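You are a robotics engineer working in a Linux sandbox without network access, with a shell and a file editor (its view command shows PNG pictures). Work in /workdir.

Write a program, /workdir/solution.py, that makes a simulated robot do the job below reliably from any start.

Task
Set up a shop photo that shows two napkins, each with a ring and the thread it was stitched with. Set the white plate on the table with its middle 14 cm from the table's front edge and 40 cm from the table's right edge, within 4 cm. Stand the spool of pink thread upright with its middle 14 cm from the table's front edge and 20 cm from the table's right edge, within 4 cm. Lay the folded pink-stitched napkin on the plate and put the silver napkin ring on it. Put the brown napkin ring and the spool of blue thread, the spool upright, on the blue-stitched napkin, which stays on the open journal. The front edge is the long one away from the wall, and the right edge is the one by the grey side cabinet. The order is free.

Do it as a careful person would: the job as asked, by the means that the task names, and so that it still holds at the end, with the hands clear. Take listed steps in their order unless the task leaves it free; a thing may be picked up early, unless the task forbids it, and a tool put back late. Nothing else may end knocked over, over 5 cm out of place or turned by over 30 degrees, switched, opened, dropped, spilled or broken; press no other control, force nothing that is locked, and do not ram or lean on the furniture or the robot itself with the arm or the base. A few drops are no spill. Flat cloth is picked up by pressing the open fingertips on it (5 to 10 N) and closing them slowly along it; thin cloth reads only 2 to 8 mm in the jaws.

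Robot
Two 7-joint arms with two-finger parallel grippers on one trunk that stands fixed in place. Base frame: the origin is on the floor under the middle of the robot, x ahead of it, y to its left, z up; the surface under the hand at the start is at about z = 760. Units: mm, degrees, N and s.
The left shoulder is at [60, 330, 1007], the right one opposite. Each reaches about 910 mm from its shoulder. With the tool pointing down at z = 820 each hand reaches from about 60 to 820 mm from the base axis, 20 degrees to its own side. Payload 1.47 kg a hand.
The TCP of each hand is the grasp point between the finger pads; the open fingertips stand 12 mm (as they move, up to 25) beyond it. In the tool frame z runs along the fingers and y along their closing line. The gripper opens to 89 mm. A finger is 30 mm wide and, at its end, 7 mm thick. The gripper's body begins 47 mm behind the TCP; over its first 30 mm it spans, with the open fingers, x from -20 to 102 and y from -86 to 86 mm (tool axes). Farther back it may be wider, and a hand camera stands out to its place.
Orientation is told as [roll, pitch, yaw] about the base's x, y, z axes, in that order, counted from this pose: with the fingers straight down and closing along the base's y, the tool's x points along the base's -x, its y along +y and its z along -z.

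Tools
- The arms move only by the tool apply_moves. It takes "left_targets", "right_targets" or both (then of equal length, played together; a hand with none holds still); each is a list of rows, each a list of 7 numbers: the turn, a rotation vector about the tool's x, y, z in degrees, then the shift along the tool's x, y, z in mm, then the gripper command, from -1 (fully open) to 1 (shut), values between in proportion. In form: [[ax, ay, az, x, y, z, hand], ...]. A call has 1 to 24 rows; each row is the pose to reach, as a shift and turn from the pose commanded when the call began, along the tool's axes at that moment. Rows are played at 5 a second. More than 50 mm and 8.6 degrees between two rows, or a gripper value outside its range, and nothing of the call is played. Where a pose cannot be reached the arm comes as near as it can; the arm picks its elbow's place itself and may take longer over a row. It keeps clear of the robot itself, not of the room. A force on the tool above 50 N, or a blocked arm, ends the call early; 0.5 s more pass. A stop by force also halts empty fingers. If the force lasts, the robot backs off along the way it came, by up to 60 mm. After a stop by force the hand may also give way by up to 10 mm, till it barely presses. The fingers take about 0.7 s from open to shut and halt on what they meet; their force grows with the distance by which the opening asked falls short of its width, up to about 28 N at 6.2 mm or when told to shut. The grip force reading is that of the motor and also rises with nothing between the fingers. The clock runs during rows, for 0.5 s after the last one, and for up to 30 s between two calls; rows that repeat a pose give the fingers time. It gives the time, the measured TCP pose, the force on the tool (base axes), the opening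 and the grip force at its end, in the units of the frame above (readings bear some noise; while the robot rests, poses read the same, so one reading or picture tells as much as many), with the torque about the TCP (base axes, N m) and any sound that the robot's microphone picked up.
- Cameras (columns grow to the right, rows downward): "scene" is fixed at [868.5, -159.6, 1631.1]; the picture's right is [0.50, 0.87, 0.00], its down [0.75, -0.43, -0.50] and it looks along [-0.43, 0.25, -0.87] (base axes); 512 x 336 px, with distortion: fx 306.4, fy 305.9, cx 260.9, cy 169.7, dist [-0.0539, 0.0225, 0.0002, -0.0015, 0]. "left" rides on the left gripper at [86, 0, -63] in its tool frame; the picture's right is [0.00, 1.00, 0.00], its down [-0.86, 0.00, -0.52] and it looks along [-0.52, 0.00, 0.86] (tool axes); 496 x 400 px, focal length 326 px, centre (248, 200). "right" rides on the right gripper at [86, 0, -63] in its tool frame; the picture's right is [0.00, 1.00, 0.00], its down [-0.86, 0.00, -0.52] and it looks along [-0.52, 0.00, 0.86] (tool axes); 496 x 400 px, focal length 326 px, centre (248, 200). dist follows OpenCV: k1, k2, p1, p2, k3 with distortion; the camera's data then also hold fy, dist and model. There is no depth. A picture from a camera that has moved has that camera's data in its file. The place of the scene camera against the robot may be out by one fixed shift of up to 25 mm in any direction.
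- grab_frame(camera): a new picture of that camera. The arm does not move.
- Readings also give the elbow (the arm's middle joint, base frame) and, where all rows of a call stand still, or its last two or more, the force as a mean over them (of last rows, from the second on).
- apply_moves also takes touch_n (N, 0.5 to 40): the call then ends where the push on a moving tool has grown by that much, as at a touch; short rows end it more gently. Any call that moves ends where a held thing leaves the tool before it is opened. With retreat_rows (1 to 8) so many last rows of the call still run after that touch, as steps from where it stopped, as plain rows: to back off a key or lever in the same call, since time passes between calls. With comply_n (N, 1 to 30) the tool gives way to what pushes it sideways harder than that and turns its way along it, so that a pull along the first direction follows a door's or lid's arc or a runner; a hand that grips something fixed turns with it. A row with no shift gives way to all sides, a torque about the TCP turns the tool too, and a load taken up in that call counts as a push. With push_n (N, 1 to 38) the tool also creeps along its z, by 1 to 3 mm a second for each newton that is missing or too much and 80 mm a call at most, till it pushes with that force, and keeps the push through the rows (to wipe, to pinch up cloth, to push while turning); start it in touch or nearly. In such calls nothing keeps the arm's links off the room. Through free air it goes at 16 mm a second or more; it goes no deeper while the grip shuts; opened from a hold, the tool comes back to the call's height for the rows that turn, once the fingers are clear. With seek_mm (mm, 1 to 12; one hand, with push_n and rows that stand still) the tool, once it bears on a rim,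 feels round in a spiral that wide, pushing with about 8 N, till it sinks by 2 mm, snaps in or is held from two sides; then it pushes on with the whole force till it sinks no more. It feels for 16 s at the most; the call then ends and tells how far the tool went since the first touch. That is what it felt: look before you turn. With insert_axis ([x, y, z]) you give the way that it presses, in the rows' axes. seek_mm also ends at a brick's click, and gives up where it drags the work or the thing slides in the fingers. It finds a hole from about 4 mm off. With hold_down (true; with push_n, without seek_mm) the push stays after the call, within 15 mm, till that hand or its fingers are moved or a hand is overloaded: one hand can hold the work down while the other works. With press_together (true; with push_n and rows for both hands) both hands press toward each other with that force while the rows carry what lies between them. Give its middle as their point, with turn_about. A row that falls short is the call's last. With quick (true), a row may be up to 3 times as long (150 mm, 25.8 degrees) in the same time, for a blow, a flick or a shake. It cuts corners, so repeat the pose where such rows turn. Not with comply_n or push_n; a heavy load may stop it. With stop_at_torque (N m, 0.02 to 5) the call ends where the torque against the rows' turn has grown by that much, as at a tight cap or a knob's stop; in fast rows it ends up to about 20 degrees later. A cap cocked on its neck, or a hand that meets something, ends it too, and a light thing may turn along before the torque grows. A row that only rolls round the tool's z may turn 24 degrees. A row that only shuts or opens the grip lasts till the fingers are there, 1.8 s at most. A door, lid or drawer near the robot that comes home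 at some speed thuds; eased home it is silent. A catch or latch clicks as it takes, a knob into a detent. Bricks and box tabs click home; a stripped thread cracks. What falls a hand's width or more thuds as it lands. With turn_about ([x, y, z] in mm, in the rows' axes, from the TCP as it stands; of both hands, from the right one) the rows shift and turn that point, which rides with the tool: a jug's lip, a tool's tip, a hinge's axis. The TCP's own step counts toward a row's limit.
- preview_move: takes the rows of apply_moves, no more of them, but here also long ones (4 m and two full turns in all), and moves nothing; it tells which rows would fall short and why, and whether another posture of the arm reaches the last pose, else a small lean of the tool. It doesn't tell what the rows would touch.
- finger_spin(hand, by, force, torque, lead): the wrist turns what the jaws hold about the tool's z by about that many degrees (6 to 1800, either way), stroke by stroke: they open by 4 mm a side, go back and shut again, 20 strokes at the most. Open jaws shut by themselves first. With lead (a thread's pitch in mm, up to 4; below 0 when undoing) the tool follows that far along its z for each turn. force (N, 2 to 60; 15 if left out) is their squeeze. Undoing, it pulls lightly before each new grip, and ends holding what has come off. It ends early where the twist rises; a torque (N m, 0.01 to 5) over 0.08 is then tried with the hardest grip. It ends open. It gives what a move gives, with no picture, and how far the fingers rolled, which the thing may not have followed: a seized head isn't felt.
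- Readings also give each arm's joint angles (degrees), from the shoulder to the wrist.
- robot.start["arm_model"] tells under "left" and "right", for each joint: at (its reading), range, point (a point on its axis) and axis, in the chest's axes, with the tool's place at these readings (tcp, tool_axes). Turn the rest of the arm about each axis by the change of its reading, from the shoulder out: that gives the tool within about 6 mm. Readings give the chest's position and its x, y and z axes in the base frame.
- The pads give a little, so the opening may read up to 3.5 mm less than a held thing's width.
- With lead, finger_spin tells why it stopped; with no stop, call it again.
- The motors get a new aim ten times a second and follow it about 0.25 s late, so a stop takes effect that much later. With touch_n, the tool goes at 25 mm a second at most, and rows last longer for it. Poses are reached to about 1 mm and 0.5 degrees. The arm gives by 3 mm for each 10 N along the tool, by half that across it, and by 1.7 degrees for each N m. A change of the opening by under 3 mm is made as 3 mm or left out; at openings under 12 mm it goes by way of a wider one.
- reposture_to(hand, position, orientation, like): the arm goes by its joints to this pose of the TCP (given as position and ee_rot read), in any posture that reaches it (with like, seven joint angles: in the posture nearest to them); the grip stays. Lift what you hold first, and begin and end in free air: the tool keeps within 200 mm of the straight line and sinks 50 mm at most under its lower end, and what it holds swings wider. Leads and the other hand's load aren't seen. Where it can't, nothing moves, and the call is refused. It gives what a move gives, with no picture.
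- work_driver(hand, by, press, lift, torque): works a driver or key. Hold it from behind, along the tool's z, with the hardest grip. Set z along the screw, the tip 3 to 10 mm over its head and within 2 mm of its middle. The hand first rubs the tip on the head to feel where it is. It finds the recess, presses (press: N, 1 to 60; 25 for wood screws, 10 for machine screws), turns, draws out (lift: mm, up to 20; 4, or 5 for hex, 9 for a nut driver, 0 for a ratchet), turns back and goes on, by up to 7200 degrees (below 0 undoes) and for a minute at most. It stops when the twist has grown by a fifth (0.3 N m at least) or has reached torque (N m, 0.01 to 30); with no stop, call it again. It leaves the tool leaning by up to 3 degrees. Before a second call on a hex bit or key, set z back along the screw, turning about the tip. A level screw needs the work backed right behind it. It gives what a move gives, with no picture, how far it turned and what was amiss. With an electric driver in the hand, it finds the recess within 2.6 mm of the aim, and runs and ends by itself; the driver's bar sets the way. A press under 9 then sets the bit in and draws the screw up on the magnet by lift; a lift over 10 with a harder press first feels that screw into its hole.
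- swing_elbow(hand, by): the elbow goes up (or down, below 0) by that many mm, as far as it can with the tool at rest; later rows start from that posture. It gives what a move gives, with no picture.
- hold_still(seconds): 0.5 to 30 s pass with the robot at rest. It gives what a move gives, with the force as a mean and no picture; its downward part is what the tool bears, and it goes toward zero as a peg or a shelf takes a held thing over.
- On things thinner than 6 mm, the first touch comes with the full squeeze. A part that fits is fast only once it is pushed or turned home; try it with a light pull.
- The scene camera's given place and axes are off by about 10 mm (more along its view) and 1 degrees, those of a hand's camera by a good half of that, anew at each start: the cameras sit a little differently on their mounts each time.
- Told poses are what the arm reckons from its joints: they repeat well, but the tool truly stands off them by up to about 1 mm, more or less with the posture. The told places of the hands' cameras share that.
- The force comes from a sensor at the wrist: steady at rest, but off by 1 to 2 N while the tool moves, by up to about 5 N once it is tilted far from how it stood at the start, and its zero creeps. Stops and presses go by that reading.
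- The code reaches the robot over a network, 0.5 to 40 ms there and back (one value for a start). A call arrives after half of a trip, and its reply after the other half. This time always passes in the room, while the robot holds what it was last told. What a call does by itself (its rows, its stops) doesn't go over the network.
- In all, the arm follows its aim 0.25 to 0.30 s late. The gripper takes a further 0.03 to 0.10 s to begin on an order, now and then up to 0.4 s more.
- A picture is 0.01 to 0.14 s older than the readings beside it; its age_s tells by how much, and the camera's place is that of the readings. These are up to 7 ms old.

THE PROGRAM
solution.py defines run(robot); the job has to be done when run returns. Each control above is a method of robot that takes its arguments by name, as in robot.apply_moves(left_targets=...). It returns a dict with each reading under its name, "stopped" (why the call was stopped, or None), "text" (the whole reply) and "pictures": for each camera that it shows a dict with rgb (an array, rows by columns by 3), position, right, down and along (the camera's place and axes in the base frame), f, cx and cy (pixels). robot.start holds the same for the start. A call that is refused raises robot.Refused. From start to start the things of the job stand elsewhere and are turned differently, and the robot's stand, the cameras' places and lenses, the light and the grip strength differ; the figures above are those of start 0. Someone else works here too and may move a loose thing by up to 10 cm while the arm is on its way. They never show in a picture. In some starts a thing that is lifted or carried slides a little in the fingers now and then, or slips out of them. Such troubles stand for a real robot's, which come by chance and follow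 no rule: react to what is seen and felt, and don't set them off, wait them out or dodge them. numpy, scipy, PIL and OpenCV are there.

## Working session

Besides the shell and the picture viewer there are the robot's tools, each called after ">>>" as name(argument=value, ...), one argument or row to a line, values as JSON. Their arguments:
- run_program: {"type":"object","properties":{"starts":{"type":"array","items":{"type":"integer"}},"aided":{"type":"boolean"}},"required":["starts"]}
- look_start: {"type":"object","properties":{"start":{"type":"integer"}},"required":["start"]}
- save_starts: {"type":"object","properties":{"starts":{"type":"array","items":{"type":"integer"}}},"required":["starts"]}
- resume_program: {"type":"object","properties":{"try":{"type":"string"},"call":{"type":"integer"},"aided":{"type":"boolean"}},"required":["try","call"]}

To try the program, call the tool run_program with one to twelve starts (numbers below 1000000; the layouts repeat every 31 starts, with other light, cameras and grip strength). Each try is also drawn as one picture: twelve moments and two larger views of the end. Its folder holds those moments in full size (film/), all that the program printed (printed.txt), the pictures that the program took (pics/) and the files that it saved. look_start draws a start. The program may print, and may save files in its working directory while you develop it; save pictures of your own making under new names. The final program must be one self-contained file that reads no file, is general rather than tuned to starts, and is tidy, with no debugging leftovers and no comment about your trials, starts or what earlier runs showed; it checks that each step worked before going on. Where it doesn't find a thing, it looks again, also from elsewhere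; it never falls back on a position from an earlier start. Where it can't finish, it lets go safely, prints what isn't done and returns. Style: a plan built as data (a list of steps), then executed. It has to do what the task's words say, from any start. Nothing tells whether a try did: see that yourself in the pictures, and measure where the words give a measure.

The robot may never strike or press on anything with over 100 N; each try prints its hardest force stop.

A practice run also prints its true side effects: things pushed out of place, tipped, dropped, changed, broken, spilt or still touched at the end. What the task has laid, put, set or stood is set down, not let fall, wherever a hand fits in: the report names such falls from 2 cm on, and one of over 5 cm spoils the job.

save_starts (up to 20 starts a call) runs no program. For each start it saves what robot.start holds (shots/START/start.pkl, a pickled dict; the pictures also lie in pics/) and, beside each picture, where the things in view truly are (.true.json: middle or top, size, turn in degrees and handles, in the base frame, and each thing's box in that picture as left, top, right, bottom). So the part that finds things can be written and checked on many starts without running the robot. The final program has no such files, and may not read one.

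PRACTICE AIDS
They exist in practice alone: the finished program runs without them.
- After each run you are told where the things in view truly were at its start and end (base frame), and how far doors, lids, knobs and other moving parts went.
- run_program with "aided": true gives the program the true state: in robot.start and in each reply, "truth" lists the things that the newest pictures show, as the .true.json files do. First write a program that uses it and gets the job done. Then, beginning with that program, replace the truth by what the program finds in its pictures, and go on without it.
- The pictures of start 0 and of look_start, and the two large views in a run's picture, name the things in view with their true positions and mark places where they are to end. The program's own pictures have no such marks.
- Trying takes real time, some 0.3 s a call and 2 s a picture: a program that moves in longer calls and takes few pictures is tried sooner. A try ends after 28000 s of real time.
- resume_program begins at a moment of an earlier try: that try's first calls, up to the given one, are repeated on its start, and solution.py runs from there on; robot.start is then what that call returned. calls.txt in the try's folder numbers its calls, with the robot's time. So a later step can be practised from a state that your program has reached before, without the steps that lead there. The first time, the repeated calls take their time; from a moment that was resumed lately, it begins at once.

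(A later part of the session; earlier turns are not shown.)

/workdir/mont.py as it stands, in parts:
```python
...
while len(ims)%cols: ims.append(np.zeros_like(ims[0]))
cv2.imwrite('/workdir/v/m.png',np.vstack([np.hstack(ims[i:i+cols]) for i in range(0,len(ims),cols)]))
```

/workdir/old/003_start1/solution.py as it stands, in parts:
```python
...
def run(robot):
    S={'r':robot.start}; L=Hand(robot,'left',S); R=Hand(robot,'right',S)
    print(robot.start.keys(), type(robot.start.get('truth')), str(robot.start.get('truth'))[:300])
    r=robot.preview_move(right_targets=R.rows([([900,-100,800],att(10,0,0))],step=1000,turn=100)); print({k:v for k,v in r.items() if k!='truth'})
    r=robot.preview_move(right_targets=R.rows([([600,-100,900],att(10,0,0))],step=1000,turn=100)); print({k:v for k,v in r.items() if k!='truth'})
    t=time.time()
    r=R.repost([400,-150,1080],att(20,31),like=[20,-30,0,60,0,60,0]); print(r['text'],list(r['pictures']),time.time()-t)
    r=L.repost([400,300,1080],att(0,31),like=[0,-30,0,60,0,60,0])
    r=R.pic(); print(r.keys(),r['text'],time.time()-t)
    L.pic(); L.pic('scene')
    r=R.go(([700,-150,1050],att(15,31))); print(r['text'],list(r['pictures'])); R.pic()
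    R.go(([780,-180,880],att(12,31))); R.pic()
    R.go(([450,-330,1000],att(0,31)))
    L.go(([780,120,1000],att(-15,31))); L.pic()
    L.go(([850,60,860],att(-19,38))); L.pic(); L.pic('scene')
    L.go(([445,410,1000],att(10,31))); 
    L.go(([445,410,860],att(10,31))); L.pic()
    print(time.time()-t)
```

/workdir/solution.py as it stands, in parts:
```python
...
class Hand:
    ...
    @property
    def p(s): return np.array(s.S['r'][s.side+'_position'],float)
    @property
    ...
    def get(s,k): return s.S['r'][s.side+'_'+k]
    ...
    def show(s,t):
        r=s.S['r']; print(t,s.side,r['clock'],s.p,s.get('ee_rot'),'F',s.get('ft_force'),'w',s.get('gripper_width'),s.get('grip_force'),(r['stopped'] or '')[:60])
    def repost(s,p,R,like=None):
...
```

```bash
cd /workdir; cat > dev/p0_head.py <<'E'
"""Set up the shop photo: two napkins, each with a ring and its spool of thread.

The job is the list PLAN at the end of this file. Each step is checked by sight, done, and
checked again. Lengths are in mm and angles in degrees, in the robot's base frame.
"""
from dataclasses import dataclass, replace
from itertools import combinations, product

import cv2
import numpy as np
from scipy.optimize import least_squares
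from scipy.spatial.transform import Rotation

TABLE_Z = 760.0
TRAVEL_Z = TABLE_Z + 135    # an empty hand at this height clears everything in the work area
CAMERA_LEAN = 31.0          # with the tool leaning this far, its camera looks straight down
FULL_OPENING = 89.0


class Setback(Exception):
    """A step did not go as meant; it may be tried again."""


# ---------------------------------------------------------------- geometry

def norm(vector):
    return float(np.linalg.norm(vector))


def direction(angle):
    """Unit vector(s) in the table's plane."""
    return np.stack([np.cos(np.radians(angle)), np.sin(np.radians(angle))], axis=-1)


def bearing(vector):
    return float(np.degrees(np.arctan2(vector[1], vector[0])))


def wrap(angle, period=360.0):
    return (angle + period / 2) % period - period / 2


def at_height(xy, z):
    xy = np.asarray(xy, float)[..., :2]
    return np.concatenate([xy, np.broadcast_to(z, xy.shape[:-1])[..., None]], axis=-1)


def distance_to_segment(point, start, end):
    span = end - start
    share = np.clip((point - start) @ span / max(span @ span, 1e-9), 0, 1)
    return norm(point - start - share * span)


POINTING_DOWN = np.diag([-1.0, 1.0, -1.0])


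def attitude(heading, lean):
    """Tool axes with the fingers leaning out toward `heading` and the camera on that side."""
    turn = Rotation.from_euler("ZYZ", [heading, -lean, 180], degrees=True)
    return turn.as_matrix() @ POINTING_DOWN


def fingertip_length(opening):
    """How far the fingertips stand beyond the TCP at this opening."""
    return float(np.interp(opening, [22, 44, 67, 78, 89], [25, 23.4, 19.2, 16, 12]))


E
cat > dev/p2_arm.py <<'E'
# ---------------------------------------------------------------- the arms

class Arm:
    """One arm with its gripper and its camera."""

    CAMERA_MOUNT = np.array([86.0, 0.0, -63.0])
    WORK_POSTURE = [-95, 75, 130, 140, -75, 85, 50]    # elbow out, shoulder joint mid-range

    def __init__(self, robot, side):
        self.robot, self.side, self.readings = robot, side, robot.start
        self.opening = FULL_OPENING
        self.mount_error = np.zeros(6)
        model = robot.start["arm_model"][side]
        joints = np.array(model["point"])
        self.shoulder = joints[0] + robot.start["chest position"]
        self.stretch = norm(joints[3] - joints[0]) + norm(joints[4] - joints[3])
        hand, axis = np.array(model["tcp"]) - joints[4], np.array(model["axis"][6])
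        self.hand_length, self.wrist_offset = abs(hand @ axis), norm(np.cross(hand, axis))

    def read(self, name):
        return np.array(self.readings[f"{self.side}_{name}"], float)

    @property
    def position(self):
        return self.read("position")

    @property
    def axes(self):
        turn = Rotation.from_euler("xyz", self.read("ee_rot"), degrees=True)
        return turn.as_matrix() @ POINTING_DOWN

    @property
    def width(self):
        return float(self.read("gripper_width"))

    def outward(self, xy):
        """The heading that points from the shoulder to this place."""
        return bearing(np.asarray(xy)[:2] - self.shoulder[:2])

    def reaches(self, position, axes, spare=6.0):
        """Whether the pose needs the arm neither fully stretched nor folded up."""
        to_wrist = position - self.hand_length * axes[:, 2] - self.shoulder
        along = to_wrist @ axes[:, 2]
        across = norm(to_wrist - along * axes[:, 2])
        needed = np.hypot(along, across - self.wrist_offset)
        return 165 < needed < self.stretch - spare and norm(to_wrist[:2]) > 165

    def play(self, poses, **options):
        """Play (position, axes, opening) rows in one call; tell whether it was stopped early."""
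        origin, axes = self.position, self.axes
        rows = [[*Rotation.from_matrix(axes.T @ turned).as_rotvec(degrees=True),
                 *(axes.T @ (position - origin)), 1 - 2 * opening / FULL_OPENING]
                for position, turned, opening in poses]
        targets = {f"{self.side}_targets": np.array(rows).tolist()}
        self.readings = self.robot.apply_moves(**targets, **options)
        self.opening = poses[-1][2]
        return self.readings["stopped"] is not None

    def line(self, position, axes=None, opening=None, step=45.0, **options):
        """Go along a straight line, `step` mm a row; tell whether that was stopped early."""
        opening = self.opening if opening is None else opening
        axes = self.axes if axes is None else axes
        origin, start = self.position, self.axes
        turn = Rotation.from_matrix(start.T @ axes).as_rotvec()
        count = int(max(norm(position - origin) / step, np.degrees(norm(turn)) / 7.5)) + 1
        poses = [(origin + share * (position - origin),
                  start @ Rotation.from_rotvec(share * turn).as_matrix(), opening)
                 for share in np.arange(1, count + 1) / count]
        for first in range(0, count, 23):
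            part = poses[first:first + 23]
            if self.play(part + part[-1:], **options):
                return True
        return False

    def go(self, position, axes=None, opening=None, step=45.0):
        """Move through free air and check that the hand got there."""
        for _ in range(2):
            if self.line(position, axes, opening, step):
                raise Setback(f"the {self.side} hand was {self.readings['stopped']}")
            if norm(self.position - position) < 3:
                return
        if norm(self.position - position) > 8:
            raise Setback(f"the {self.side} hand fell short of its aim")

    def rise(self, z=TRAVEL_Z):
        if self.position[2] < z - 3:
            self.go(at_height(self.position, z), step=30)

    def travel(self, position, axes, opening=None):
        """Take the empty hand to a pose, over the top of everything on the way."""
        if norm((position - self.position)[:2]) > 120:
            self.rise()
            if position[2] < TRAVEL_Z:
                self.go(at_height(position, TRAVEL_Z), axes, opening)
        self.go(position, axes, opening)

    def set_opening(self, opening, rows=1, **options):
        """Move the fingers, evenly over so many rows, with the tool at rest."""
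        ramp = [*np.linspace(self.opening, opening, rows + 1)[1:], opening]
        return self.play([(self.position, self.axes, width) for width in ramp], **options)

    def unfold(self):
        """Take the working posture, with the hand ahead of its own shoulder."""
        position = self.shoulder + [420, 0, 45]
        turn = Rotation.from_matrix(attitude(0, CAMERA_LEAN) @ POINTING_DOWN.T)
        self.readings = self.robot.reposture_to(
            hand=self.side, position=position.tolist(),
            orientation=turn.as_euler("xyz", degrees=True).tolist(), like=self.WORK_POSTURE)

    def park(self):
        """Wait at the side, out of the other arm's way."""
        position = self.shoulder + [380, np.sign(self.shoulder[1]) * 130, 0]
        if norm(self.position - position) > 20:
            self.travel(position, attitude(self.outward(position), 20))

    def picture(self):
        return View(self.robot.grab_frame(camera=self.side)["pictures"][self.side], self.mount_error)

    def viewpoint(self, target, distance, lean=CAMERA_LEAN, swing=0.0):
        """The pose at which the camera looks straight at `target` from this distance."""
        heading = self.outward(target) + swing
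        axes = attitude(heading, lean)
        sight = attitude(heading, lean - CAMERA_LEAN)[:, 2]
        return target - distance * sight - axes @ self.CAMERA_MOUNT, axes


E
cat > dev/collect.py <<'E'
import pickle
class View:
    def __init__(s,p,e): s.p=p
class Spy:
    def __init__(s,robot): s.r=robot; s.start=robot.start; s.Refused=robot.Refused; s.log=[]; s.tag=''; s.last=robot.start; s.f=open('log.txt','w'); s.known={}; s.see(robot.start['truth'])
    def see(s,T):
        for name,ids in (('napkin ring',('brown','silver')),('thread spool',('pink','blue')),('white plate',('plate',)),('pink stitched napkin',('pnap',)),('blue stitched napkin',('bnap',))):
            L=[t for t in T if t['name']==name]
            if not L: continue
            if len(L)<len(ids):
                ids=[min(ids,key=lambda i:norm(np.subtract(s.known[i]['centre'],L[0]['centre'])) if i in s.known else 150)]
            for i,t in zip(ids,L):
                if i in s.known and (norm(np.subtract(s.known[i]['centre'],t['centre']))>2 or abs(t.get('tilt',0)-s.known[i].get('tilt',0))>1): s.say('   TRUE',i,s.known[i]['centre'],'->',t['centre'],t.get('tilt'),t.get('top_z'),t.get('lies_open'))
                s.known[i]=t
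    def say(s,*a): print(*a,file=s.f,flush=True)
    def grab_frame(s,camera):
        r=s.r.grab_frame(camera=camera); s.say('pic',len(s.log),camera,s.tag); s.see(r['truth'])
        s.log.append(dict(cam=camera,tag=s.tag,pic=r['pictures'][camera],truth=r['truth'],known=dict(s.known),read={k:v for k,v in s.last.items() if k.startswith(camera)})); return r
    def apply_moves(s,**k):
        r=s.last=s.r.apply_moves(**k); h='left' if 'left_targets' in k else 'right'
        s.say(r['clock'],s.tag,h,r[h+'_position'],'F',r[h+'_ft_force'],'w',r[h+'_gripper_width'],r[h+'_grip_force'],(r['stopped'] or '')[:110],[l for l in r['text'].split('\n') if 'sound' in l or 'heard' in l] or ''); return r
    def reposture_to(s,**k):
        s.last=s.r.reposture_to(**k); return s.last
def run(robot):
    S=Spy(robot)
    try: job(S)
    except Exception as e: print('EXC',repr(e)); S.say('EXC',repr(e))
    pickle.dump(S.log,open('log.pkl','wb'))
def job(S):
    L,R=Arm(S,'left'),Arm(S,'right'); other={L:R,R:L}
    C=lambda i:np.array(S.known[i]['centre'])
    def look(a,t,d,lean=31,swing=0,tag=''):
        S.tag=tag; p,A=a.viewpoint(np.array(t,float),d,lean,swing)
        if not a.reaches(p,A): S.say('NOREACH',t,d,lean,swing); return False
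        a.travel(p,A,89); a.picture(); return True
    R.unfold(); L.unfold()
    look(L,[400,330,760],430,25,0,'survey'); L.park()
    look(R,[380,-90,760],430,25,-20,'survey')
    for a,t in ((R,[620,-60,765]),(L,[620,0,765])):
        other[a].park()
        for d,l,sw in ((380,31,0),(300,25,50),(260,5,0),(280,25,-50),(230,45,0)): look(a,t,d,l,sw,'calib')
    look(L,C('bnap'),300,31,0,'bnap') or look(L,C('bnap'),300,40,0,'bnap')
    X0,Y0=C('pnap')[:2]-[140,660]
    def gp(xy,foot,h,dia,heading,lean):
        A=attitude(heading,lean); hg=max(0.55*h,12+10*np.sin(np.radians(lean)))
        return at_height(xy,foot+hg)-A[:,2]*(fingertip_length(dia)-9),A
    def carry(i,xy,z):
        dia,h=(46,28) if i in('brown','silver') else (28,43)
        for attempt in range(4):
            c=C(i); opts=[(lean,k,a) for lean in (0,10,20,28,35,42) for k,a in enumerate((R,L)) if all(a.reaches(*gp(q,f+dz,h,dia,a.outward(q),lean)) for q,f in ((c,c[2]-h/2),(xy,z)) for dz in (0,60))]
            if not opts:
                carry(i,np.array([X0+200,Y0+130]),760); continue
            lean,_,a=min(opts,key=lambda o:o[:2]); other[a].park(); S.say('CARRY',i,a.side,lean)
            look(a,c,240,15,0,'near '+i) or look(a,c,240,50,0,'near '+i) or look(a,c,240,0,0,'near '+i)
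            for _ in range(3):
                c=C(i); p,A=gp(c,c[2]-h/2,h,dia,a.outward(c),lean); S.tag='hover '+i
                a.travel(p+[0,0,50],A,dia+26); a.picture()
                if norm(C(i)-c)<3: break
            if S.known[i]['tilt']>20: S.say('FALLEN'); return
            S.tag='down '+i; a.line(p,A,step=5,touch_n=3); a.picture()
            if norm(C(i)-c)>5: a.rise(); continue
            S.tag='shut '+i; a.set_opening(dia-4,3); a.set_opening(0); a.picture()
            q,B=gp(xy,z,h,dia,a.outward(xy),lean); top=q[2]-z+max(z+35,820)
            try:
                S.tag='lift '+i; a.go(at_height(p,top),step=20); a.picture()
                S.tag='over '+i; a.go(at_height(q,top),B,step=35); a.picture()
                S.tag='set '+i; a.line(q+[0,0,8],B,step=5,touch_n=2) or a.line(q-[0,0,10],B,step=1.5,touch_n=2); a.picture()
            except Setback as e:
                S.say('SETBACK',e); S.tag='slipped '+i; a.picture(); S.grab_frame('scene'); a.rise(); look(a,at_height(a.position,770),300,31,0,'slipped '+i); continue
            S.tag='open '+i; a.opening=dia-4; a.set_opening(dia+16,3); a.rise()
            look(a,at_height(xy,z),240,15,0,'after '+i) or look(a,at_height(xy,z),240,50,0,'after '+i)
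            if norm(C(i)[:2]-xy)<15: return
    nb=C('bnap'); lat=direction(75.); rad=direction(-15.)
    carry('brown',nb[:2]+30*lat-6*rad,787)
    carry('blue',nb[:2]-36*lat-6*rad,787)
    R.park(); goal=np.array([X0+140,Y0+400])
    for _ in range(3):
        look(L,C('plate'),330,25,0,'plate'); c=C('plate')
        if norm(c[:2]-goal)<12: break
        A=attitude(L.outward((c[:2]+goal)/2),0); S.tag='hover plate'
        L.travel(at_height(c,830),A,60); L.picture()
        if norm(C('plate')-c)>5: continue
        S.tag='drag'; L.line(at_height(c,778),A,step=4,touch_n=2); L.picture(); L.set_opening(60,3,push_n=7)
        L.line(L.position+at_height(goal-c[:2],0),A,step=9,push_n=7); L.rise()
    for _ in range(3):
        look(L,C('pnap'),300,25,0,'pnap') or look(L,C('pnap'),300,12,0,'pnap'); c=C('pnap'); A=attitude(0,0); S.tag='hover pnap'
        if norm((c-C('plate'))[:2])<30: break
        L.travel(at_height(c,820),A,89); L.picture()
        if norm(C('pnap')-c)>5: continue
        try:
            S.tag='pinch'; L.line(at_height(c,765),A,step=4,touch_n=2); L.set_opening(89,3,push_n=7); L.set_opening(0,18,push_n=7)
            S.tag='lift pnap'; L.go(at_height(c,860),step=12); L.picture()
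            S.tag='over pnap'; L.go(at_height(C('plate'),860),step=25); L.picture()
            L.go(at_height(C('plate'),860),step=25)
        except Setback as e:
            S.say('SETBACK',e); S.tag='slipped pnap'; L.picture(); L.rise(); continue
        S.tag='lay'; L.line(at_height(C('plate'),782),A,step=5,touch_n=3); L.set_opening(0,3,push_n=5); L.set_opening(89,18,push_n=5); L.rise()
    carry('silver',C('pnap')[:2],770)
    carry('pink',np.array([X0+140,Y0+200]),760)
    L.park(); look(R,[X0+140,Y0+300,760],380,25,0,'final'); R.park()
E
cat dev/p0_head.py dev/p2_arm.py dev/collect.py > solution.py
```

```text
(no output)
```

>>> run_program(
  starts=[0,1,2,3],
  aided=true,
)

```text
start 0: the program ran to its end; ended at 233 s after 167 calls; force stops 0; side effects: none; picture: runs/007_start0/film.png
truly, at the start (base frame, mm): white plate middle [339.0, 104.0, 768.0], turned -72.0 degrees; table front strip top [345.0, 580.0, 760.0], turned -90.0 degrees; thread spool middle [521.0, -137.0, 783.0], turned 76.0 degrees; thread spool middle [734.0, -164.0, 783.0], turned -92.0 degrees; blue stitched napkin middle [766.0, 93.0, 785.0], its own corners [[850.0, 68.0, 783.0], [848.0, 74.0, 785.0], [844.0, 71.0, 786.0], [845.0, 69.0, 786.0]], 27% lying open; napkin ring middle [365.0, -124.0, 774.0], turned 97.0 degrees; pink stitched napkin middle [345.0, 460.0, 762.0], its own corners [[258.0, 460.0, 761.0], [261.0, 455.0, 762.0], [263.0, 458.0, 763.0], [262.0, 461.0, 763.0]], 27% lying open; napkin ring middle [443.0, -83.0, 774.0], turned -32.0 degrees; right clip lever middle [564.0, 20.0, 788.0], turned to -1.3 degrees (shut -29.0, open 20.0); left clip lever middle [562.0, 398.0, 788.0], turned to -1.4 degrees (shut -29.0, open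 20.0); binder clip middle [552.0, 11.0, 780.0], turned -52.0 degrees; binder clip middle [549.0, 406.0, 780.0], turned -123.0 degrees; napkin box lid middle [700.0, 343.0, 808.0], turned to -0.0 degrees (shut 0.0, open 150.0); clear napkin box middle [704.0, 344.0, 795.0], turned -76.0 degrees; red stitched napkin middle [704.0, 345.0, 786.0], its own corners [[630.0, 389.0, 786.0], [630.0, 386.0, 786.0], [634.0, 387.0, 788.0], [634.0, 390.0, 788.0]], 27% lying open; journal cover middle [720.0, 325.0, 776.0], turned to -0.0 degrees (shut 180.0, open 0.0)
truly, at the end (base frame, mm): white plate middle [342.0, 179.0, 768.0], turned -72.0 degrees; table front strip top [345.0, 580.0, 760.0], turned -90.0 degrees; thread spool middle [344.0, 0.0, 781.0], turned 102.0 degrees; thread spool middle [752.0, 59.0, 807.0], turned -70.0 degrees; blue stitched napkin middle [766.0, 93.0, 785.0], its own corners [[850.0, 68.0, 783.0], [848.0, 74.0, 785.0], [844.0, 71.0, 786.0], [845.0, 69.0, 786.0]], 27% lying open; napkin ring middle [768.0, 124.0, 799.0], turned 137.0 degrees; pink stitched napkin middle [333.0, 181.0, 769.0], its own corners [[247.0, 177.0, 778.0], [251.0, 178.0, 778.0], [253.0, 178.0, 778.0], [253.0, 186.0, 778.0]], 25% lying open; napkin ring middle [340.0, 177.0, 782.0], turned -4.0 degrees; left clip lever middle [562.0, 398.0, 788.0], turned to -1.4 degrees (shut -29.0, open 20.0); binder clip middle [549.0, 406.0, 780.0], turned -123.0 degrees; ink pencil middle [687.0, 516.0, 768.0], turned -90.0 degrees; ink pencil middle [689.0, 527.0, 768.0], turned -90.0 degrees; napkin box lid middle [700.0, 343.0, 808.0], turned to -0.0 degrees (shut 0.0, open 150.0); ink pencil middle [690.0, 538.0, 768.0], turned -90.0 degrees; ink pencil middle [687.0, 548.0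, 768.0], turned -90.0 degrees; ink pencil middle [689.0, 559.0, 768.0], turned -90.0 degrees
truly, parts that move: right clip lever turns from -29 (shut) to 20 (open) degrees: -1.3 at the start, -1.3 to -1.3 on the way, -1.3 at the end; left clip lever turns from -29 (shut) to 20 (open) degrees: -1.4 at the start, -1.4 to -1.4 on the way, -1.4 at the end; napkin box lid turns from 0 (shut) to 150 (open) degrees: -0 at the start, -0 to -0 on the way, -0 at the end; journal cover turns from 180 (shut) to 0 (open) degrees: -0 at the start, -0 to -0 on the way, -0 at the end; basket handle turns from 0 (shut) to 180 (open) degrees: -0 at the start, -0 to -0 on the way, -0 at the end

start 1: the program ran to its end; ended at 232 s after 167 calls; force stops 0; side effects: none; picture: runs/007_start1/film.png
truly, at the start (base frame, mm): white plate middle [464.0, 67.0, 768.0], turned 109.0 degrees; table front strip top [445.0, 530.0, 760.0], turned -90.0 degrees; thread spool middle [687.0, -219.0, 783.0], turned 167.0 degrees; thread spool middle [874.0, -206.0, 783.0], turned -115.0 degrees; blue stitched napkin middle [866.0, 43.0, 785.0], its own corners [[950.0, 18.0, 783.0], [948.0, 24.0, 785.0], [944.0, 21.0, 786.0], [945.0, 19.0, 786.0]], 27% lying open; napkin ring middle [555.0, -155.0, 774.0], turned -68.0 degrees; pink stitched napkin middle [445.0, 410.0, 762.0], its own corners [[358.0, 410.0, 761.0], [361.0, 405.0, 762.0], [363.0, 408.0, 763.0], [362.0, 411.0, 763.0]], 27% lying open; napkin ring middle [341.0, -194.0, 774.0], turned -96.0 degrees; left clip lever middle [662.0, 348.0, 788.0], turned to -1.4 degrees (shut -29.0, open 20.0); binder clip middle [649.0, 356.0, 780.0], turned -123.0 degrees; right clip lever middle [664.0,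 -30.0, 788.0], turned to -1.3 degrees (shut -29.0, open 20.0); binder clip middle [652.0, -39.0, 780.0], turned -52.0 degrees; napkin box lid middle [800.0, 293.0, 808.0], turned to -0.0 degrees (shut 0.0, open 150.0)
truly, at the end (base frame, mm): white plate middle [448.0, 131.0, 768.0], turned 109.0 degrees; table front strip top [445.0, 530.0, 760.0], turned -90.0 degrees; thread spool middle [445.0, -51.0, 781.0], turned -167.0 degrees; thread spool middle [852.0, 8.0, 807.0], turned -101.0 degrees; blue stitched napkin middle [866.0, 43.0, 785.0], its own corners [[950.0, 18.0, 783.0], [948.0, 24.0, 785.0], [944.0, 21.0, 786.0], [945.0, 19.0, 786.0]], 27% lying open; napkin ring middle [869.0, 73.0, 799.0], turned -41.0 degrees; pink stitched napkin middle [438.0, 136.0, 770.0], its own corners [[352.0, 130.0, 778.0], [357.0, 124.0, 778.0], [358.0, 130.0, 778.0], [363.0, 130.0, 777.0]], 25% lying open; napkin ring middle [448.0, 131.0, 782.0], turned -72.0 degrees; left clip lever middle [662.0, 348.0, 788.0], turned to -1.4 degrees (shut -29.0, open 20.0); binder clip middle [649.0, 356.0, 780.0], turned -123.0 degrees; ink pencil middle [788.0, 477.0, 768.0], turned -90.0 degrees; ink pencil middle [787.0, 498.0, 768.0], turned -90.0 degrees; ink pencil middle [790.0, 488.0, 768.0], turned -90.0 degrees; ink pencil middle [788.0, 509.0, 768.0], turned -90.0 degrees; ink pencil middle [787.0, 530.0, 768.0], turned -90.0 degrees; ink pencil middle [790.0, 519.0, 768.0], turned -90.0 degrees
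truly, parts that move: left clip lever turns from -29 (shut) to 20 (open) degrees: -1.4 at the start, -1.4 to -1.4 on the way, -1.4 at the end; right clip lever turns from -29 (shut) to 20 (open) degrees: -1.3 at the start, -1.3 to -1.3 on the way, -1.3 at the end; napkin box lid turns from 0 (shut) to 150 (open) degrees: -0 at the start, -0 to -0 on the way, -0 at the end; journal cover turns from 180 (shut) to 0 (open) degrees: -0 at the start, -0 to -0 on the way, -0 at the end; basket handle turns from 0 (shut) to 180 (open) degrees: -0 at the start, -0 to -0 on the way, -0 at the end

start 2: the program ran to its end; ended at 223 s after 164 calls; force stops 0; side effects: none; picture: runs/007_start2/film.png
truly, at the start (base frame, mm): white plate middle [389.0, 126.0, 768.0], turned 81.0 degrees; table front strip top [445.0, 580.0, 760.0], turned -90.0 degrees; thread spool middle [691.0, -167.0, 783.0], turned -46.0 degrees; thread spool middle [779.0, -156.0, 783.0], turned 37.0 degrees; blue stitched napkin middle [866.0, 93.0, 785.0], its own corners [[950.0, 68.0, 783.0], [948.0, 74.0, 785.0], [944.0, 71.0, 786.0], [945.0, 69.0, 786.0]], 27% lying open; napkin ring middle [482.0, -117.0, 774.0], turned 164.0 degrees; pink stitched napkin middle [445.0, 460.0, 762.0], its own corners [[358.0, 460.0, 761.0], [361.0, 455.0, 762.0], [363.0, 458.0, 763.0], [362.0, 461.0, 763.0]], 27% lying open; napkin ring middle [555.0, -34.0, 774.0], turned -104.0 degrees; left clip lever middle [662.0, 398.0, 788.0], turned to -1.4 degrees (shut -29.0, open 20.0); right clip lever middle [664.0, 20.0, 788.0], turned to -1.3 degrees (shut -29.0, open 20.0); binder clip middle [649.0, 406.0, 780.0], turned -123.0 degrees; binder clip middle [652.0, 11.0, 780.0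], turned -52.0 degrees
truly, at the end (base frame, mm): white plate middle [442.0, 191.0, 768.0], turned 82.0 degrees; table front strip top [445.0, 580.0, 760.0], turned -90.0 degrees; thread spool middle [445.0, 0.0, 781.0], turned -22.0 degrees; thread spool middle [853.0, 61.0, 807.0], turned 46.0 degrees; blue stitched napkin middle [866.0, 93.0, 785.0], its own corners [[950.0, 68.0, 783.0], [948.0, 74.0, 785.0], [944.0, 71.0, 786.0], [945.0, 69.0, 786.0]], 27% lying open; napkin ring middle [867.0, 125.0, 799.0], turned -163.0 degrees; pink stitched napkin middle [443.0, 188.0, 769.0], its own corners [[358.0, 182.0, 774.0], [360.0, 187.0, 774.0], [363.0, 188.0, 775.0], [362.0, 192.0, 775.0]], 25% lying open; napkin ring middle [443.0, 189.0, 782.0], turned -82.0 degrees; left clip lever middle [662.0, 398.0, 788.0], turned to -1.4 degrees (shut -29.0, open 20.0); binder clip middle [649.0, 406.0, 780.0], turned -123.0 degrees; ink pencil middle [787.0, 516.0, 768.0], turned -90.0 degrees; ink pencil middle [789.0, 527.0, 768.0], turned -90.0 degrees; ink pencil middle [790.0, 538.0, 768.0], turned -90.0 degrees; ink pencil middle [787.0, 548.0, 768.0], turned -90.0 degrees; napkin box lid middle [800.0, 343.0, 808.0], turned to -0.0 degrees (shut 0.0, open 150.0); ink pencil middle [789.0, 559.0, 768.0], turned -90.0 degrees
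truly, parts that move: left clip lever turns from -29 (shut) to 20 (open) degrees: -1.4 at the start, -1.4 to -1.4 on the way, -1.4 at the end; right clip lever turns from -29 (shut) to 20 (open) degrees: -1.3 at the start, -1.3 to -1.3 on the way, -1.3 at the end; napkin box lid turns from 0 (shut) to 150 (open) degrees: -0 at the start, -0 to -0 on the way, -0 at the end; journal cover turns from 180 (shut) to 0 (open) degrees: -0 at the start, -0 to -0 on the way, -0 at the end; basket handle turns from 0 (shut) to 180 (open) degrees: -0 at the start, -0 to -0 on the way, -0 at the end

start 3: the program ran to its end; ended at 219 s after 165 calls; force stops 0; side effects: none; picture: runs/007_start3/film.png
truly, at the start (base frame, mm): white plate middle [372.0, 239.0, 768.0], turned -85.0 degrees; table front strip top [395.0, 530.0, 760.0], turned -90.0 degrees; thread spool middle [653.0, -210.0, 783.0], turned -143.0 degrees; thread spool middle [756.0, -199.0, 783.0], turned -13.0 degrees; blue stitched napkin middle [816.0, 43.0, 785.0], its own corners [[900.0, 18.0, 783.0], [898.0, 24.0, 785.0], [894.0, 21.0, 786.0], [895.0, 19.0, 786.0]], 27% lying open; napkin ring middle [422.0, -165.0, 774.0], turned 78.0 degrees; pink stitched napkin middle [395.0, 411.0, 762.0], its own corners [[309.0, 411.0, 761.0], [311.0, 407.0, 762.0], [314.0, 409.0, 763.0], [313.0, 413.0, 763.0]], 27% lying open; napkin ring middle [303.0, -195.0, 774.0], turned 134.0 degrees; left clip lever middle [612.0, 348.0, 788.0], turned to -1.4 degrees (shut -29.0, open 20.0); binder clip middle [599.0, 356.0, 780.0], turned -123.0 degrees; right clip lever middle [614.0, -30.0, 788.0], turned to -1.3 degrees (shut -29.0, open 20.0); binder clip middle [602.0, -39.0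, 780.0], turned -52.0 degrees; napkin box lid middle [750.0, 293.0, 808.0], turned to -0.0 degrees (shut 0.0, open 150.0); red stitched napkin middle [754.0, 295.0, 786.0], its own corners [[680.0, 339.0, 786.0], [680.0, 336.0, 786.0], [684.0, 337.0, 788.0], [684.0, 340.0, 788.0]], 27% lying open; clear napkin box middle [754.0, 294.0, 795.0], turned -76.0 degrees; journal cover middle [770.0, 275.0, 776.0], turned to -0.0 degrees (shut 180.0, open 0.0)
truly, at the end (base frame, mm): white plate middle [396.0, 153.0, 768.0], turned -85.0 degrees; table front strip top [395.0, 530.0, 760.0], turned -90.0 degrees; thread spool middle [394.0, -48.0, 781.0], turned -114.0 degrees; thread spool middle [801.0, 10.0, 807.0], turned -1.0 degrees; blue stitched napkin middle [817.0, 47.0, 785.0], its own corners [[901.0, 23.0, 783.0], [899.0, 28.0, 785.0], [896.0, 25.0, 786.0], [896.0, 23.0, 786.0]], 27% lying open; napkin ring middle [817.0, 73.0, 799.0], turned 117.0 degrees; pink stitched napkin middle [395.0, 151.0, 769.0], its own corners [[310.0, 144.0, 775.0], [312.0, 140.0, 775.0], [315.0, 147.0, 775.0], [315.0, 154.0, 775.0]], 26% lying open; napkin ring middle [394.0, 150.0, 782.0], turned 161.0 degrees; left clip lever middle [612.0, 348.0, 788.0], turned to -1.4 degrees (shut -29.0, open 20.0); binder clip middle [599.0, 356.0, 780.0], turned -123.0 degrees; napkin box lid middle [750.0, 293.0, 808.0], turned to -0.0 degrees (shut 0.0, open 150.0); red stitched napkin middle [754.0, 295.0, 786.0], its own corners [[680.0, 339.0, 786.0], [680.0, 336.0, 786.0], [684.0, 337.0, 788.0], [684.0, 340.0, 788.0]], 27% lying open; clear napkin box middle [754.0, 294.0, 795.0], turned -76.0 degrees; frosted plastic board middle [769.0, 309.0, 767.0], turned -90.0 degrees;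 journal cover middle [770.0, 275.0, 776.0], turned to -0.0 degrees (shut 180.0, open 0.0)
truly, parts that move: left clip lever turns from -29 (shut) to 20 (open) degrees: -1.4 at the start, -1.4 to -1.4 on the way, -1.4 at the end; right clip lever turns from -29 (shut) to 20 (open) degrees: -1.3 at the start, -1.3 to -1.3 on the way, -1.3 at the end; napkin box lid turns from 0 (shut) to 150 (open) degrees: -0 at the start, -0 to -0 on the way, -0 at the end; journal cover turns from 180 (shut) to 0 (open) degrees: -0 at the start, -0 to -0 on the way, -0 at the end; basket handle turns from 0 (shut) to 180 (open) degrees: -0 at the start, -0 to -0 on the way, -0 at the end
```

```bash
cd /workdir; ls runs/007_start0; for i in 0 1 2 3; do echo == $i; grep -E "CARRY|SETBACK|NOREACH|FALLEN|EXC" runs/007_start$i/log.txt | tr '\n' ';'; echo; done; grep -A22 "hover plate left" runs/007_start0/log.txt | head -32 | cut -c1-150; grep -B8 -A3 "TRUE bnap" runs/007_start3/log.txt | cut -c1-170 | head -40
```

```text
calls.txt
film
film.png
log.pkl
log.txt
pics
printed.txt
solution.py
== 0
CARRY brown left 10;CARRY blue right 20;NOREACH [750.88695942  59.77958452 787.        ] 240 15 0;CARRY silver right 0;CARRY pink right 0;
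== 1
CARRY brown left 35;NOREACH [867.9690164   73.53068906 787.        ] 240 15 0;CARRY blue right 42;NOREACH [ 874. -206.  783.] 240 15 0;NOREACH [850.88695942   9.77958452 787.        ] 240 15 0;CARRY silver right 0;CARRY pink right 0;
== 2
CARRY brown left 35;NOREACH [867.9690164  123.53068906 787.        ] 240 15 0;CARRY blue left 42;NOREACH [ 779. -156.  783.] 240 15 0;NOREACH [850.88695942  59.77958452 787.        ] 240 15 0;CARRY silver right 0;CARRY pink right 0;
== 3
CARRY brown left 28;SETBACK the left hand was stopped in row 4 (left hand): the held thing left the tool; the commanded pose is now the measured one;CARRY brown left 28;NOREACH [817.9690164   73.53068906 787.        ] 240 15 0;CARRY blue right 28;NOREACH [800.88695942   9.77958452 787.        ] 240 15 0;CARRY silver right 0;CARRY pink right 0;
103.1 hover plate left [339.3, 104.8, 829.8] F [0.0, -0.4, 0.2] w 60.0 0.1  
pic 30 left hover plate
106.3 drag left [339.3, 103.0, 786.4] F [-0.3, 0.1, 1.0] w 60.0 0.2 stopped in row 13 (left hand): the force on the tool changed by as much as was ask
pic 31 left drag
107.7 drag left [339.4, 103.0, 786.2] F [-1.9, 2.0, 8.3] w 60.8 2.7  
110.7 drag left [346.3, 196.9, 786.1] F [-0.2, -4.2, 6.8] w 60.8 2.1  
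112.3 drag left [345.8, 198.9, 891.9] F [-0.2, -0.1, -0.2] w 60.0 0.0  
113.2 drag left [346.7, 196.5, 895.1] F [-0.4, -0.1, 0.2] w 60.0 0.1  
114.8 plate left [325.6, 114.7, 1003.7] F [0.0, -0.5, -0.9] w 88.8 0.1  
pic 32 left plate
   TRUE plate [339.0, 104.0, 768.0] -> [342.0, 179.0, 768.0] 0 None None
116.7 hover plate left [342.9, 178.4, 828.9] F [-0.1, 0.1, 0.0] w 60.0 0.0  
pic 33 left hover plate
119.8 drag left [341.4, 178.2, 786.6] F [-0.3, -0.6, 1.2] w 60.0 0.1 stopped in row 13 (left hand): the force on the tool changed by as much as was as
pic 34 left drag
121.2 drag left [341.4, 178.1, 786.3] F [-2.0, -0.6, 6.0] w 60.4 1.4  
122.6 drag left [346.1, 198.5, 786.2] F [1.1, -3.5, 6.5] w 60.8 2.1  
124.2 drag left [344.8, 198.8, 892.3] F [0.0, -0.1, -0.2] w 60.0 0.0  
125.1 drag left [346.3, 198.9, 894.8] F [0.0, -0.4, -0.2] w 60.0 0.0  
126.7 plate left [327.0, 186.9, 1002.8] F [0.1, -1.0, -0.7] w 88.8 0.1  
pic 35 left plate
128.3 hover plate left [342.8, 178.8, 829.8] F [-0.2, -0.4, -0.2] w 60.0 0.1  
pic 36 left hover plate
131.5 drag left [343.4, 178.4, 786.6] F [-0.3, 0.6, 1.3] w 60.0 0.1 stopped in row 13 (left hand): the force on the tool changed by as much as was ask
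pic 37 left drag
132.9 drag left [343.2, 178.1, 786.3] F [-1.6, 1.8, 6.6] w 60.4 1.3  
134.3 drag left [346.3, 198.1, 786.1] F [0.9, -3.5, 6.6] w 60.8 2.0  
135.8 drag left [344.3, 199.2, 892.4] F [-0.3, 0.0, 0.2] w 60.0 0.1  
136.8 drag left [347.0, 197.9, 894.9] F [-0.3, -0.2, -0.1] w 60.0 0.1  
139.2 pnap left [326.6, 452.3, 966.6] F [0.6, -1.0, 0.1] w 88.8 0.2  
pic 38 left pnap
141.0 hover pnap left [345.3, 458.9, 819.5] F [-0.3, -0.2, 0.1] w 88.8 0.0  
   TRUE brown [449.0, -131.0, 774.0] -> [449.0, -130.0, 836.0] 0 None None
74.0 over brown left [811.4, 76.9, 851.7] F [0.0, 0.0, -0.3] w 44.5 26.4  
pic 26 left over brown
   TRUE brown [449.0, -130.0, 836.0] -> [817.0, 75.0, 834.0] 0 None None
76.0 set brown left [811.1, 74.5, 824.3] F [0.1, 0.2, -0.2] w 44.5 26.1  
78.3 set brown left [811.7, 75.0, 816.5] F [-0.3, -0.5, 0.8] w 44.5 26.3 stopped in row 9 (left hand): the force on the tool changed by as much as was asked; the commande
pic 27 left set brown
   TRUE brown [817.0, 75.0, 834.0] -> [817.0, 73.0, 799.0] 0 None None
   TRUE bnap [816.0, 43.0, 785.0] -> [817.0, 48.0, 785.0] None 789.0 0.27
80.2 open brown left [811.6, 75.5, 815.7] F [-0.1, -0.1, 0.0] w 61.6 0.1  
81.6 open brown left [811.4, 75.2, 895.6] F [0.0, 0.0, 0.0] w 61.6 0.1  
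NOREACH [817.9690164   73.53068906 787.        ] 240 15 0
```

```bash
cd /workdir; grep -A32 -m1 "CARRY brown" runs/007_start3/log.txt | cut -c1-140; cat > dv.py <<'E'
import pickle,cv2,numpy as np,glob
def load(run): return pickle.load(open(f'/workdir/runs/{run}/log.pkl','rb'))
def sheet(ims,cols,sc=1,labels=None,out='/workdir/v/m.png'):
    o=[]
    for k,a in enumerate(ims):
        if a.ndim==2: a=np.dstack([a]*3)
        if a.dtype!=np.uint8: a=np.clip(a,0,255).astype(np.uint8)
        a=cv2.resize(np.ascontiguousarray(a[...,::-1]),None,fx=sc,fy=sc,interpolation=cv2.INTER_AREA if sc<1 else cv2.INTER_CUBIC)
        if labels: cv2.putText(a,str(labels[k]),(3,12),0,0.4,(0,255,255),1)
        o.append(a)
    H=max(i.shape[0] for i in o); W=max(i.shape[1] for i in o)
    o=[cv2.copyMakeBorder(i,0,H-i.shape[0],0,W-i.shape[1],0) for i in o]
    while len(o)%cols: o.append(np.zeros_like(o[0]))
    cv2.imwrite(out,np.vstack([np.hstack(o[i:i+cols]) for i in range(0,len(o),cols)]))
E
python3 -c "
from dv import *
L=load('007_start0'); print([(i,e['tag']) for i,e in enumerate(L)])
ix=[0,1,2,4,12,14,16,18,20,21,22,24,26,28,38,41,43,44,48,50,52,56,58,59]
ix=[i for i in ix if i<len(L)]
sheet([L[i]['pic']['rgb'] for i in ix],6,0.65,[f'{i} '+L[i]['tag'] for i in ix])"
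```

```text
CARRY brown left 28
47.9 near brown left [421.5, -164.4, 922.1] F [0.1, -0.1, -0.2] w 88.7 0.1  
pic 13 left near brown
49.1 hover brown left [418.3, -160.1, 839.4] F [0.0, -0.2, 0.0] w 72.0 0.2  
pic 14 left hover brown
52.0 down brown left [418.2, -159.9, 788.5] F [-0.2, -0.1, 0.0] w 72.0 0.1  
pic 15 left down brown
54.0 shut brown left [418.1, -159.8, 788.5] F [-0.1, -0.1, 0.1] w 45.2 8.0  
55.1 shut brown left [418.1, -159.8, 788.5] F [-0.2, -0.1, 0.3] w 45.2 26.4  
pic 16 left shut brown
56.7 lift brown left [417.7, -159.8, 851.1] F [0.1, -0.1, -0.5] w 45.2 26.5  
pic 17 left lift brown
   TRUE brown [422.0, -165.0, 774.0] -> [422.0, -165.0, 837.0] 0 None None
58.0 over brown left [524.6, -96.8, 851.9] F [-0.3, -0.5, -0.2] w 0.0 22.4 stopped in row 4 (left hand): the held thing left the tool; the c
SETBACK the left hand was stopped in row 4 (left hand): the held thing left the tool; the commanded pose is now the measured one
pic 18 left slipped brown
   TRUE brown [422.0, -165.0, 837.0] -> [449.0, -130.0, 774.0] 0 None None
pic 19 scene slipped brown
59.2 slipped brown left [524.6, -96.7, 895.2] F [-0.1, -0.2, 0.1] w 0.0 23.2  
60.3 slipped brown left [494.0, -69.3, 971.8] F [-0.2, -0.1, 0.2] w 88.7 0.0  
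pic 20 left slipped brown
CARRY brown left 28
61.8 near brown left [448.5, -128.8, 921.9] F [-0.1, -0.1, -0.1] w 88.7 0.0  
pic 21 left near brown
63.0 hover brown left [445.4, -124.7, 838.9] F [-0.1, -0.1, 0.0] w 72.0 0.1  
pic 22 left hover brown
65.7 down brown left [444.5, -125.2, 789.1] F [0.0, -0.1, -0.2] w 72.0 0.1  
pic 23 left down brown
67.7 shut brown left [444.3, -125.3, 789.1] F [0.2, 0.0, 0.1] w 44.5 6.6  
69.3 shut brown left [444.3, -125.3, 789.2] F [0.1, 0.1, 0.2] w 44.5 26.1  
pic 24 left shut brown
70.9 lift brown left [445.2, -124.6, 850.9] F [-0.3, -0.1, -0.5] w 44.5 27.0  
pic 25 left lift brown
[(0, 'survey'), (1, 'survey'), (2, 'calib'), (3, 'calib'), (4, 'calib'), (5, 'calib'), (6, 'calib'), (7, 'calib'), (8, 'calib'), (9, 'calib'), (10, 'calib'), (11, 'calib'), (12, 'bnap'), (13, 'near brown'), (14, 'hover brown'), (15, 'down brown'), (16, 'shut brown'), (17, 'lift brown'), (18, 'over brown'), (19, 'set brown'), (20, 'after brown'), (21, 'near blue'), (22, 'hover blue'), (23, 'down blue'), (24, 'shut blue'), (25, 'lift blue'), (26, 'over blue'), (27, 'set blue'), (28, 'after blue'), (29, 'plate'), (30, 'hover plate'), (31, 'drag'), (32, 'plate'), (33, 'hover plate'), (34, 'drag'), (35, 'plate'), (36, 'hover plate'), (37, 'drag'), (38, 'pnap'), (39, 'hover pnap'), (40, 'lift pnap'), (41, 'over pnap'), (42, 'pnap'), (43, 'near silver'), (44, 'hover silver'), (45, 'down silver'), (46, 'shut silver'), (47, 'lift silver'), (48, 'over silver'), (49, 'set silver'), (50, 'after silver'), (51, 'near pink'), (52, 'hover pink'), (53, 'down pink'), (54, 'shut pink'), (55, 'lift pink'), (56, 'over pink'), (57, 'set pink'), (58, 'after pink'), (59, 'final')]
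```

View /workdir/v/m.png

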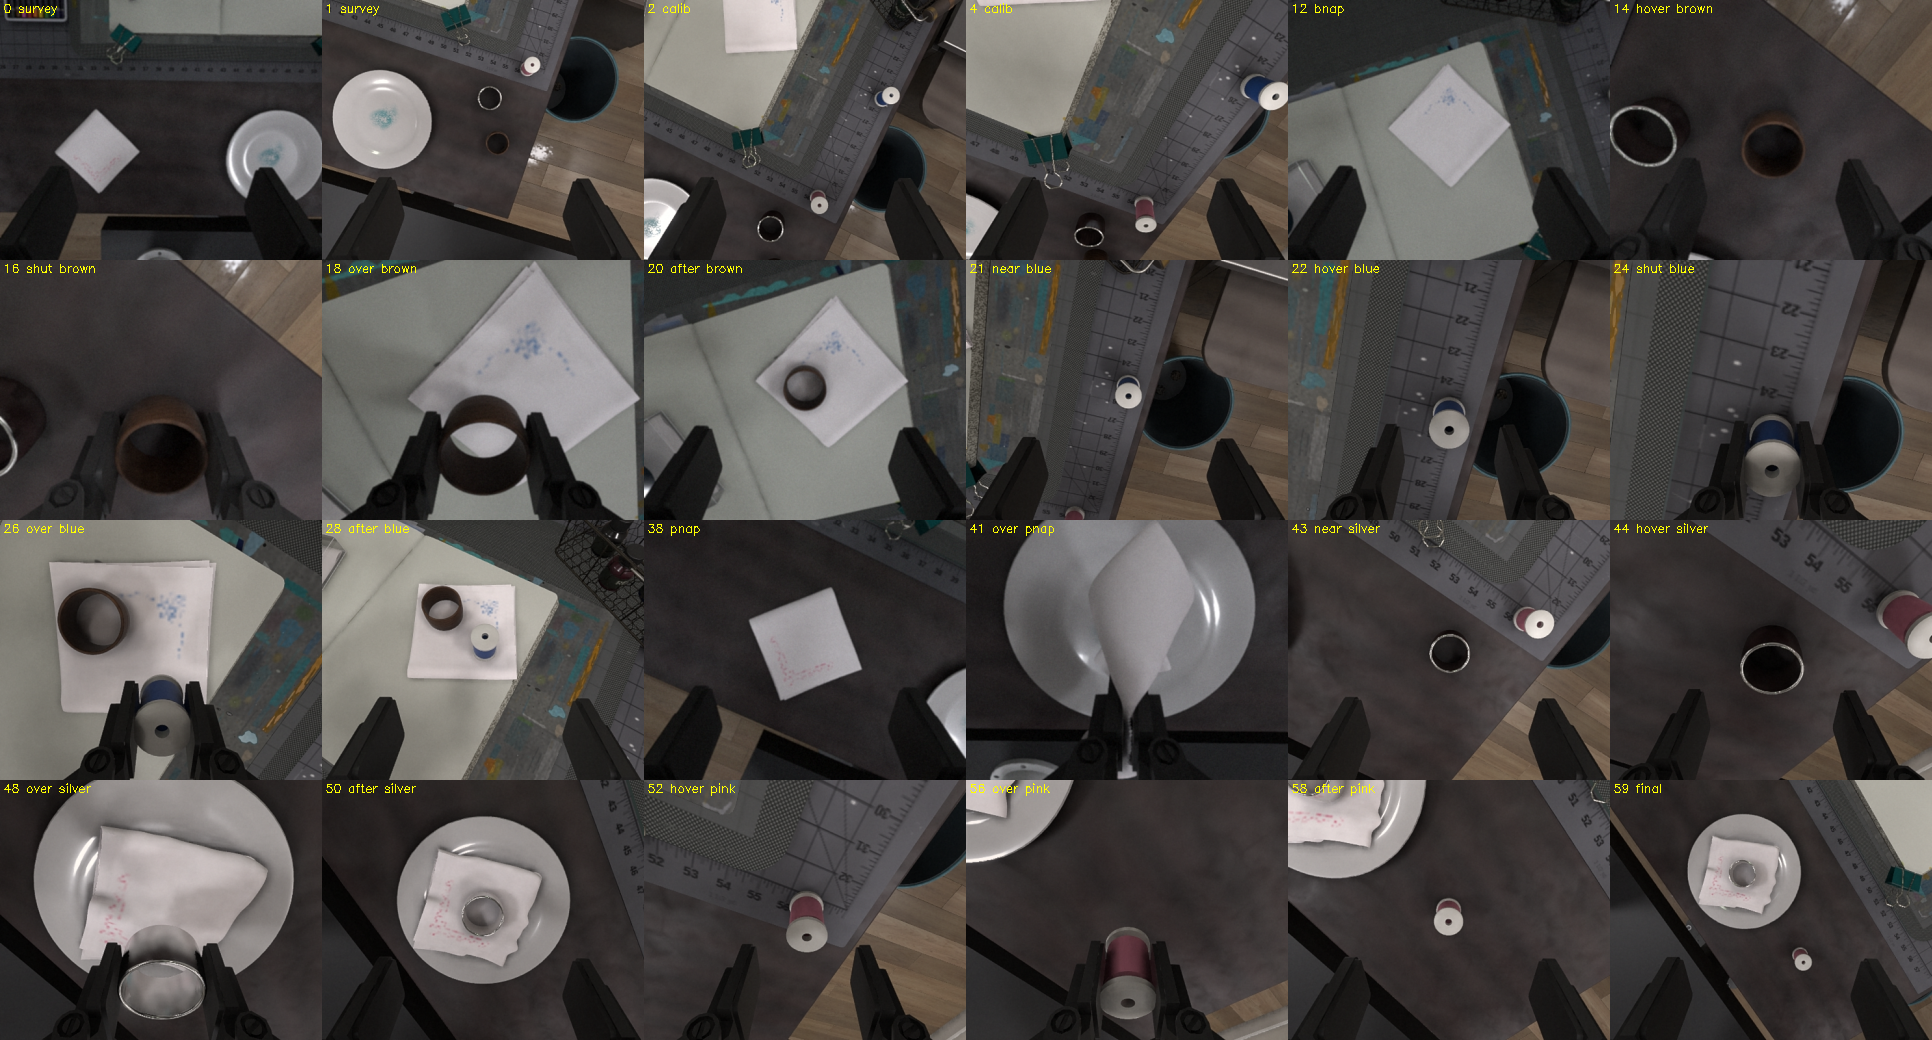

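```bash
cd /workdir; python3 - <<'E'
s=open('dev/collect.py').read()
a=s.index("        A=attitude(L.outward((c[:2]+goal)/2),0)"); b=s.index("    for _ in range(3):\n        look(L,C('pnap')")
s=s[:a]+'''        way=(goal-c[:2])/norm(goal-c[:2]); hd=L.outward(c)+wrap(bearing(way)-L.outward(c),180); A=attitude(hd,0); S.tag='hover plate'
        L.travel(at_height(c[:2]-way*112,830),A,60); L.picture()
        if norm(C('plate')-c)>5: continue
        S.tag='push'; L.line(at_height(c[:2]-way*112,788),A,step=5,touch_n=2); L.picture()
        L.line(at_height(goal-way*105,788),A,step=9); L.go(L.position-at_height(way*6,0)); L.rise()
'''+s[b:]
s=s.replace("max(z+35,820)","max(z+22,800 if dia>40 else 815)")
open('dev/collect.py','w').write(s)
E
cat dev/p0_head.py dev/p2_arm.py dev/collect.py > solution.py
```

```text
(no output)
```

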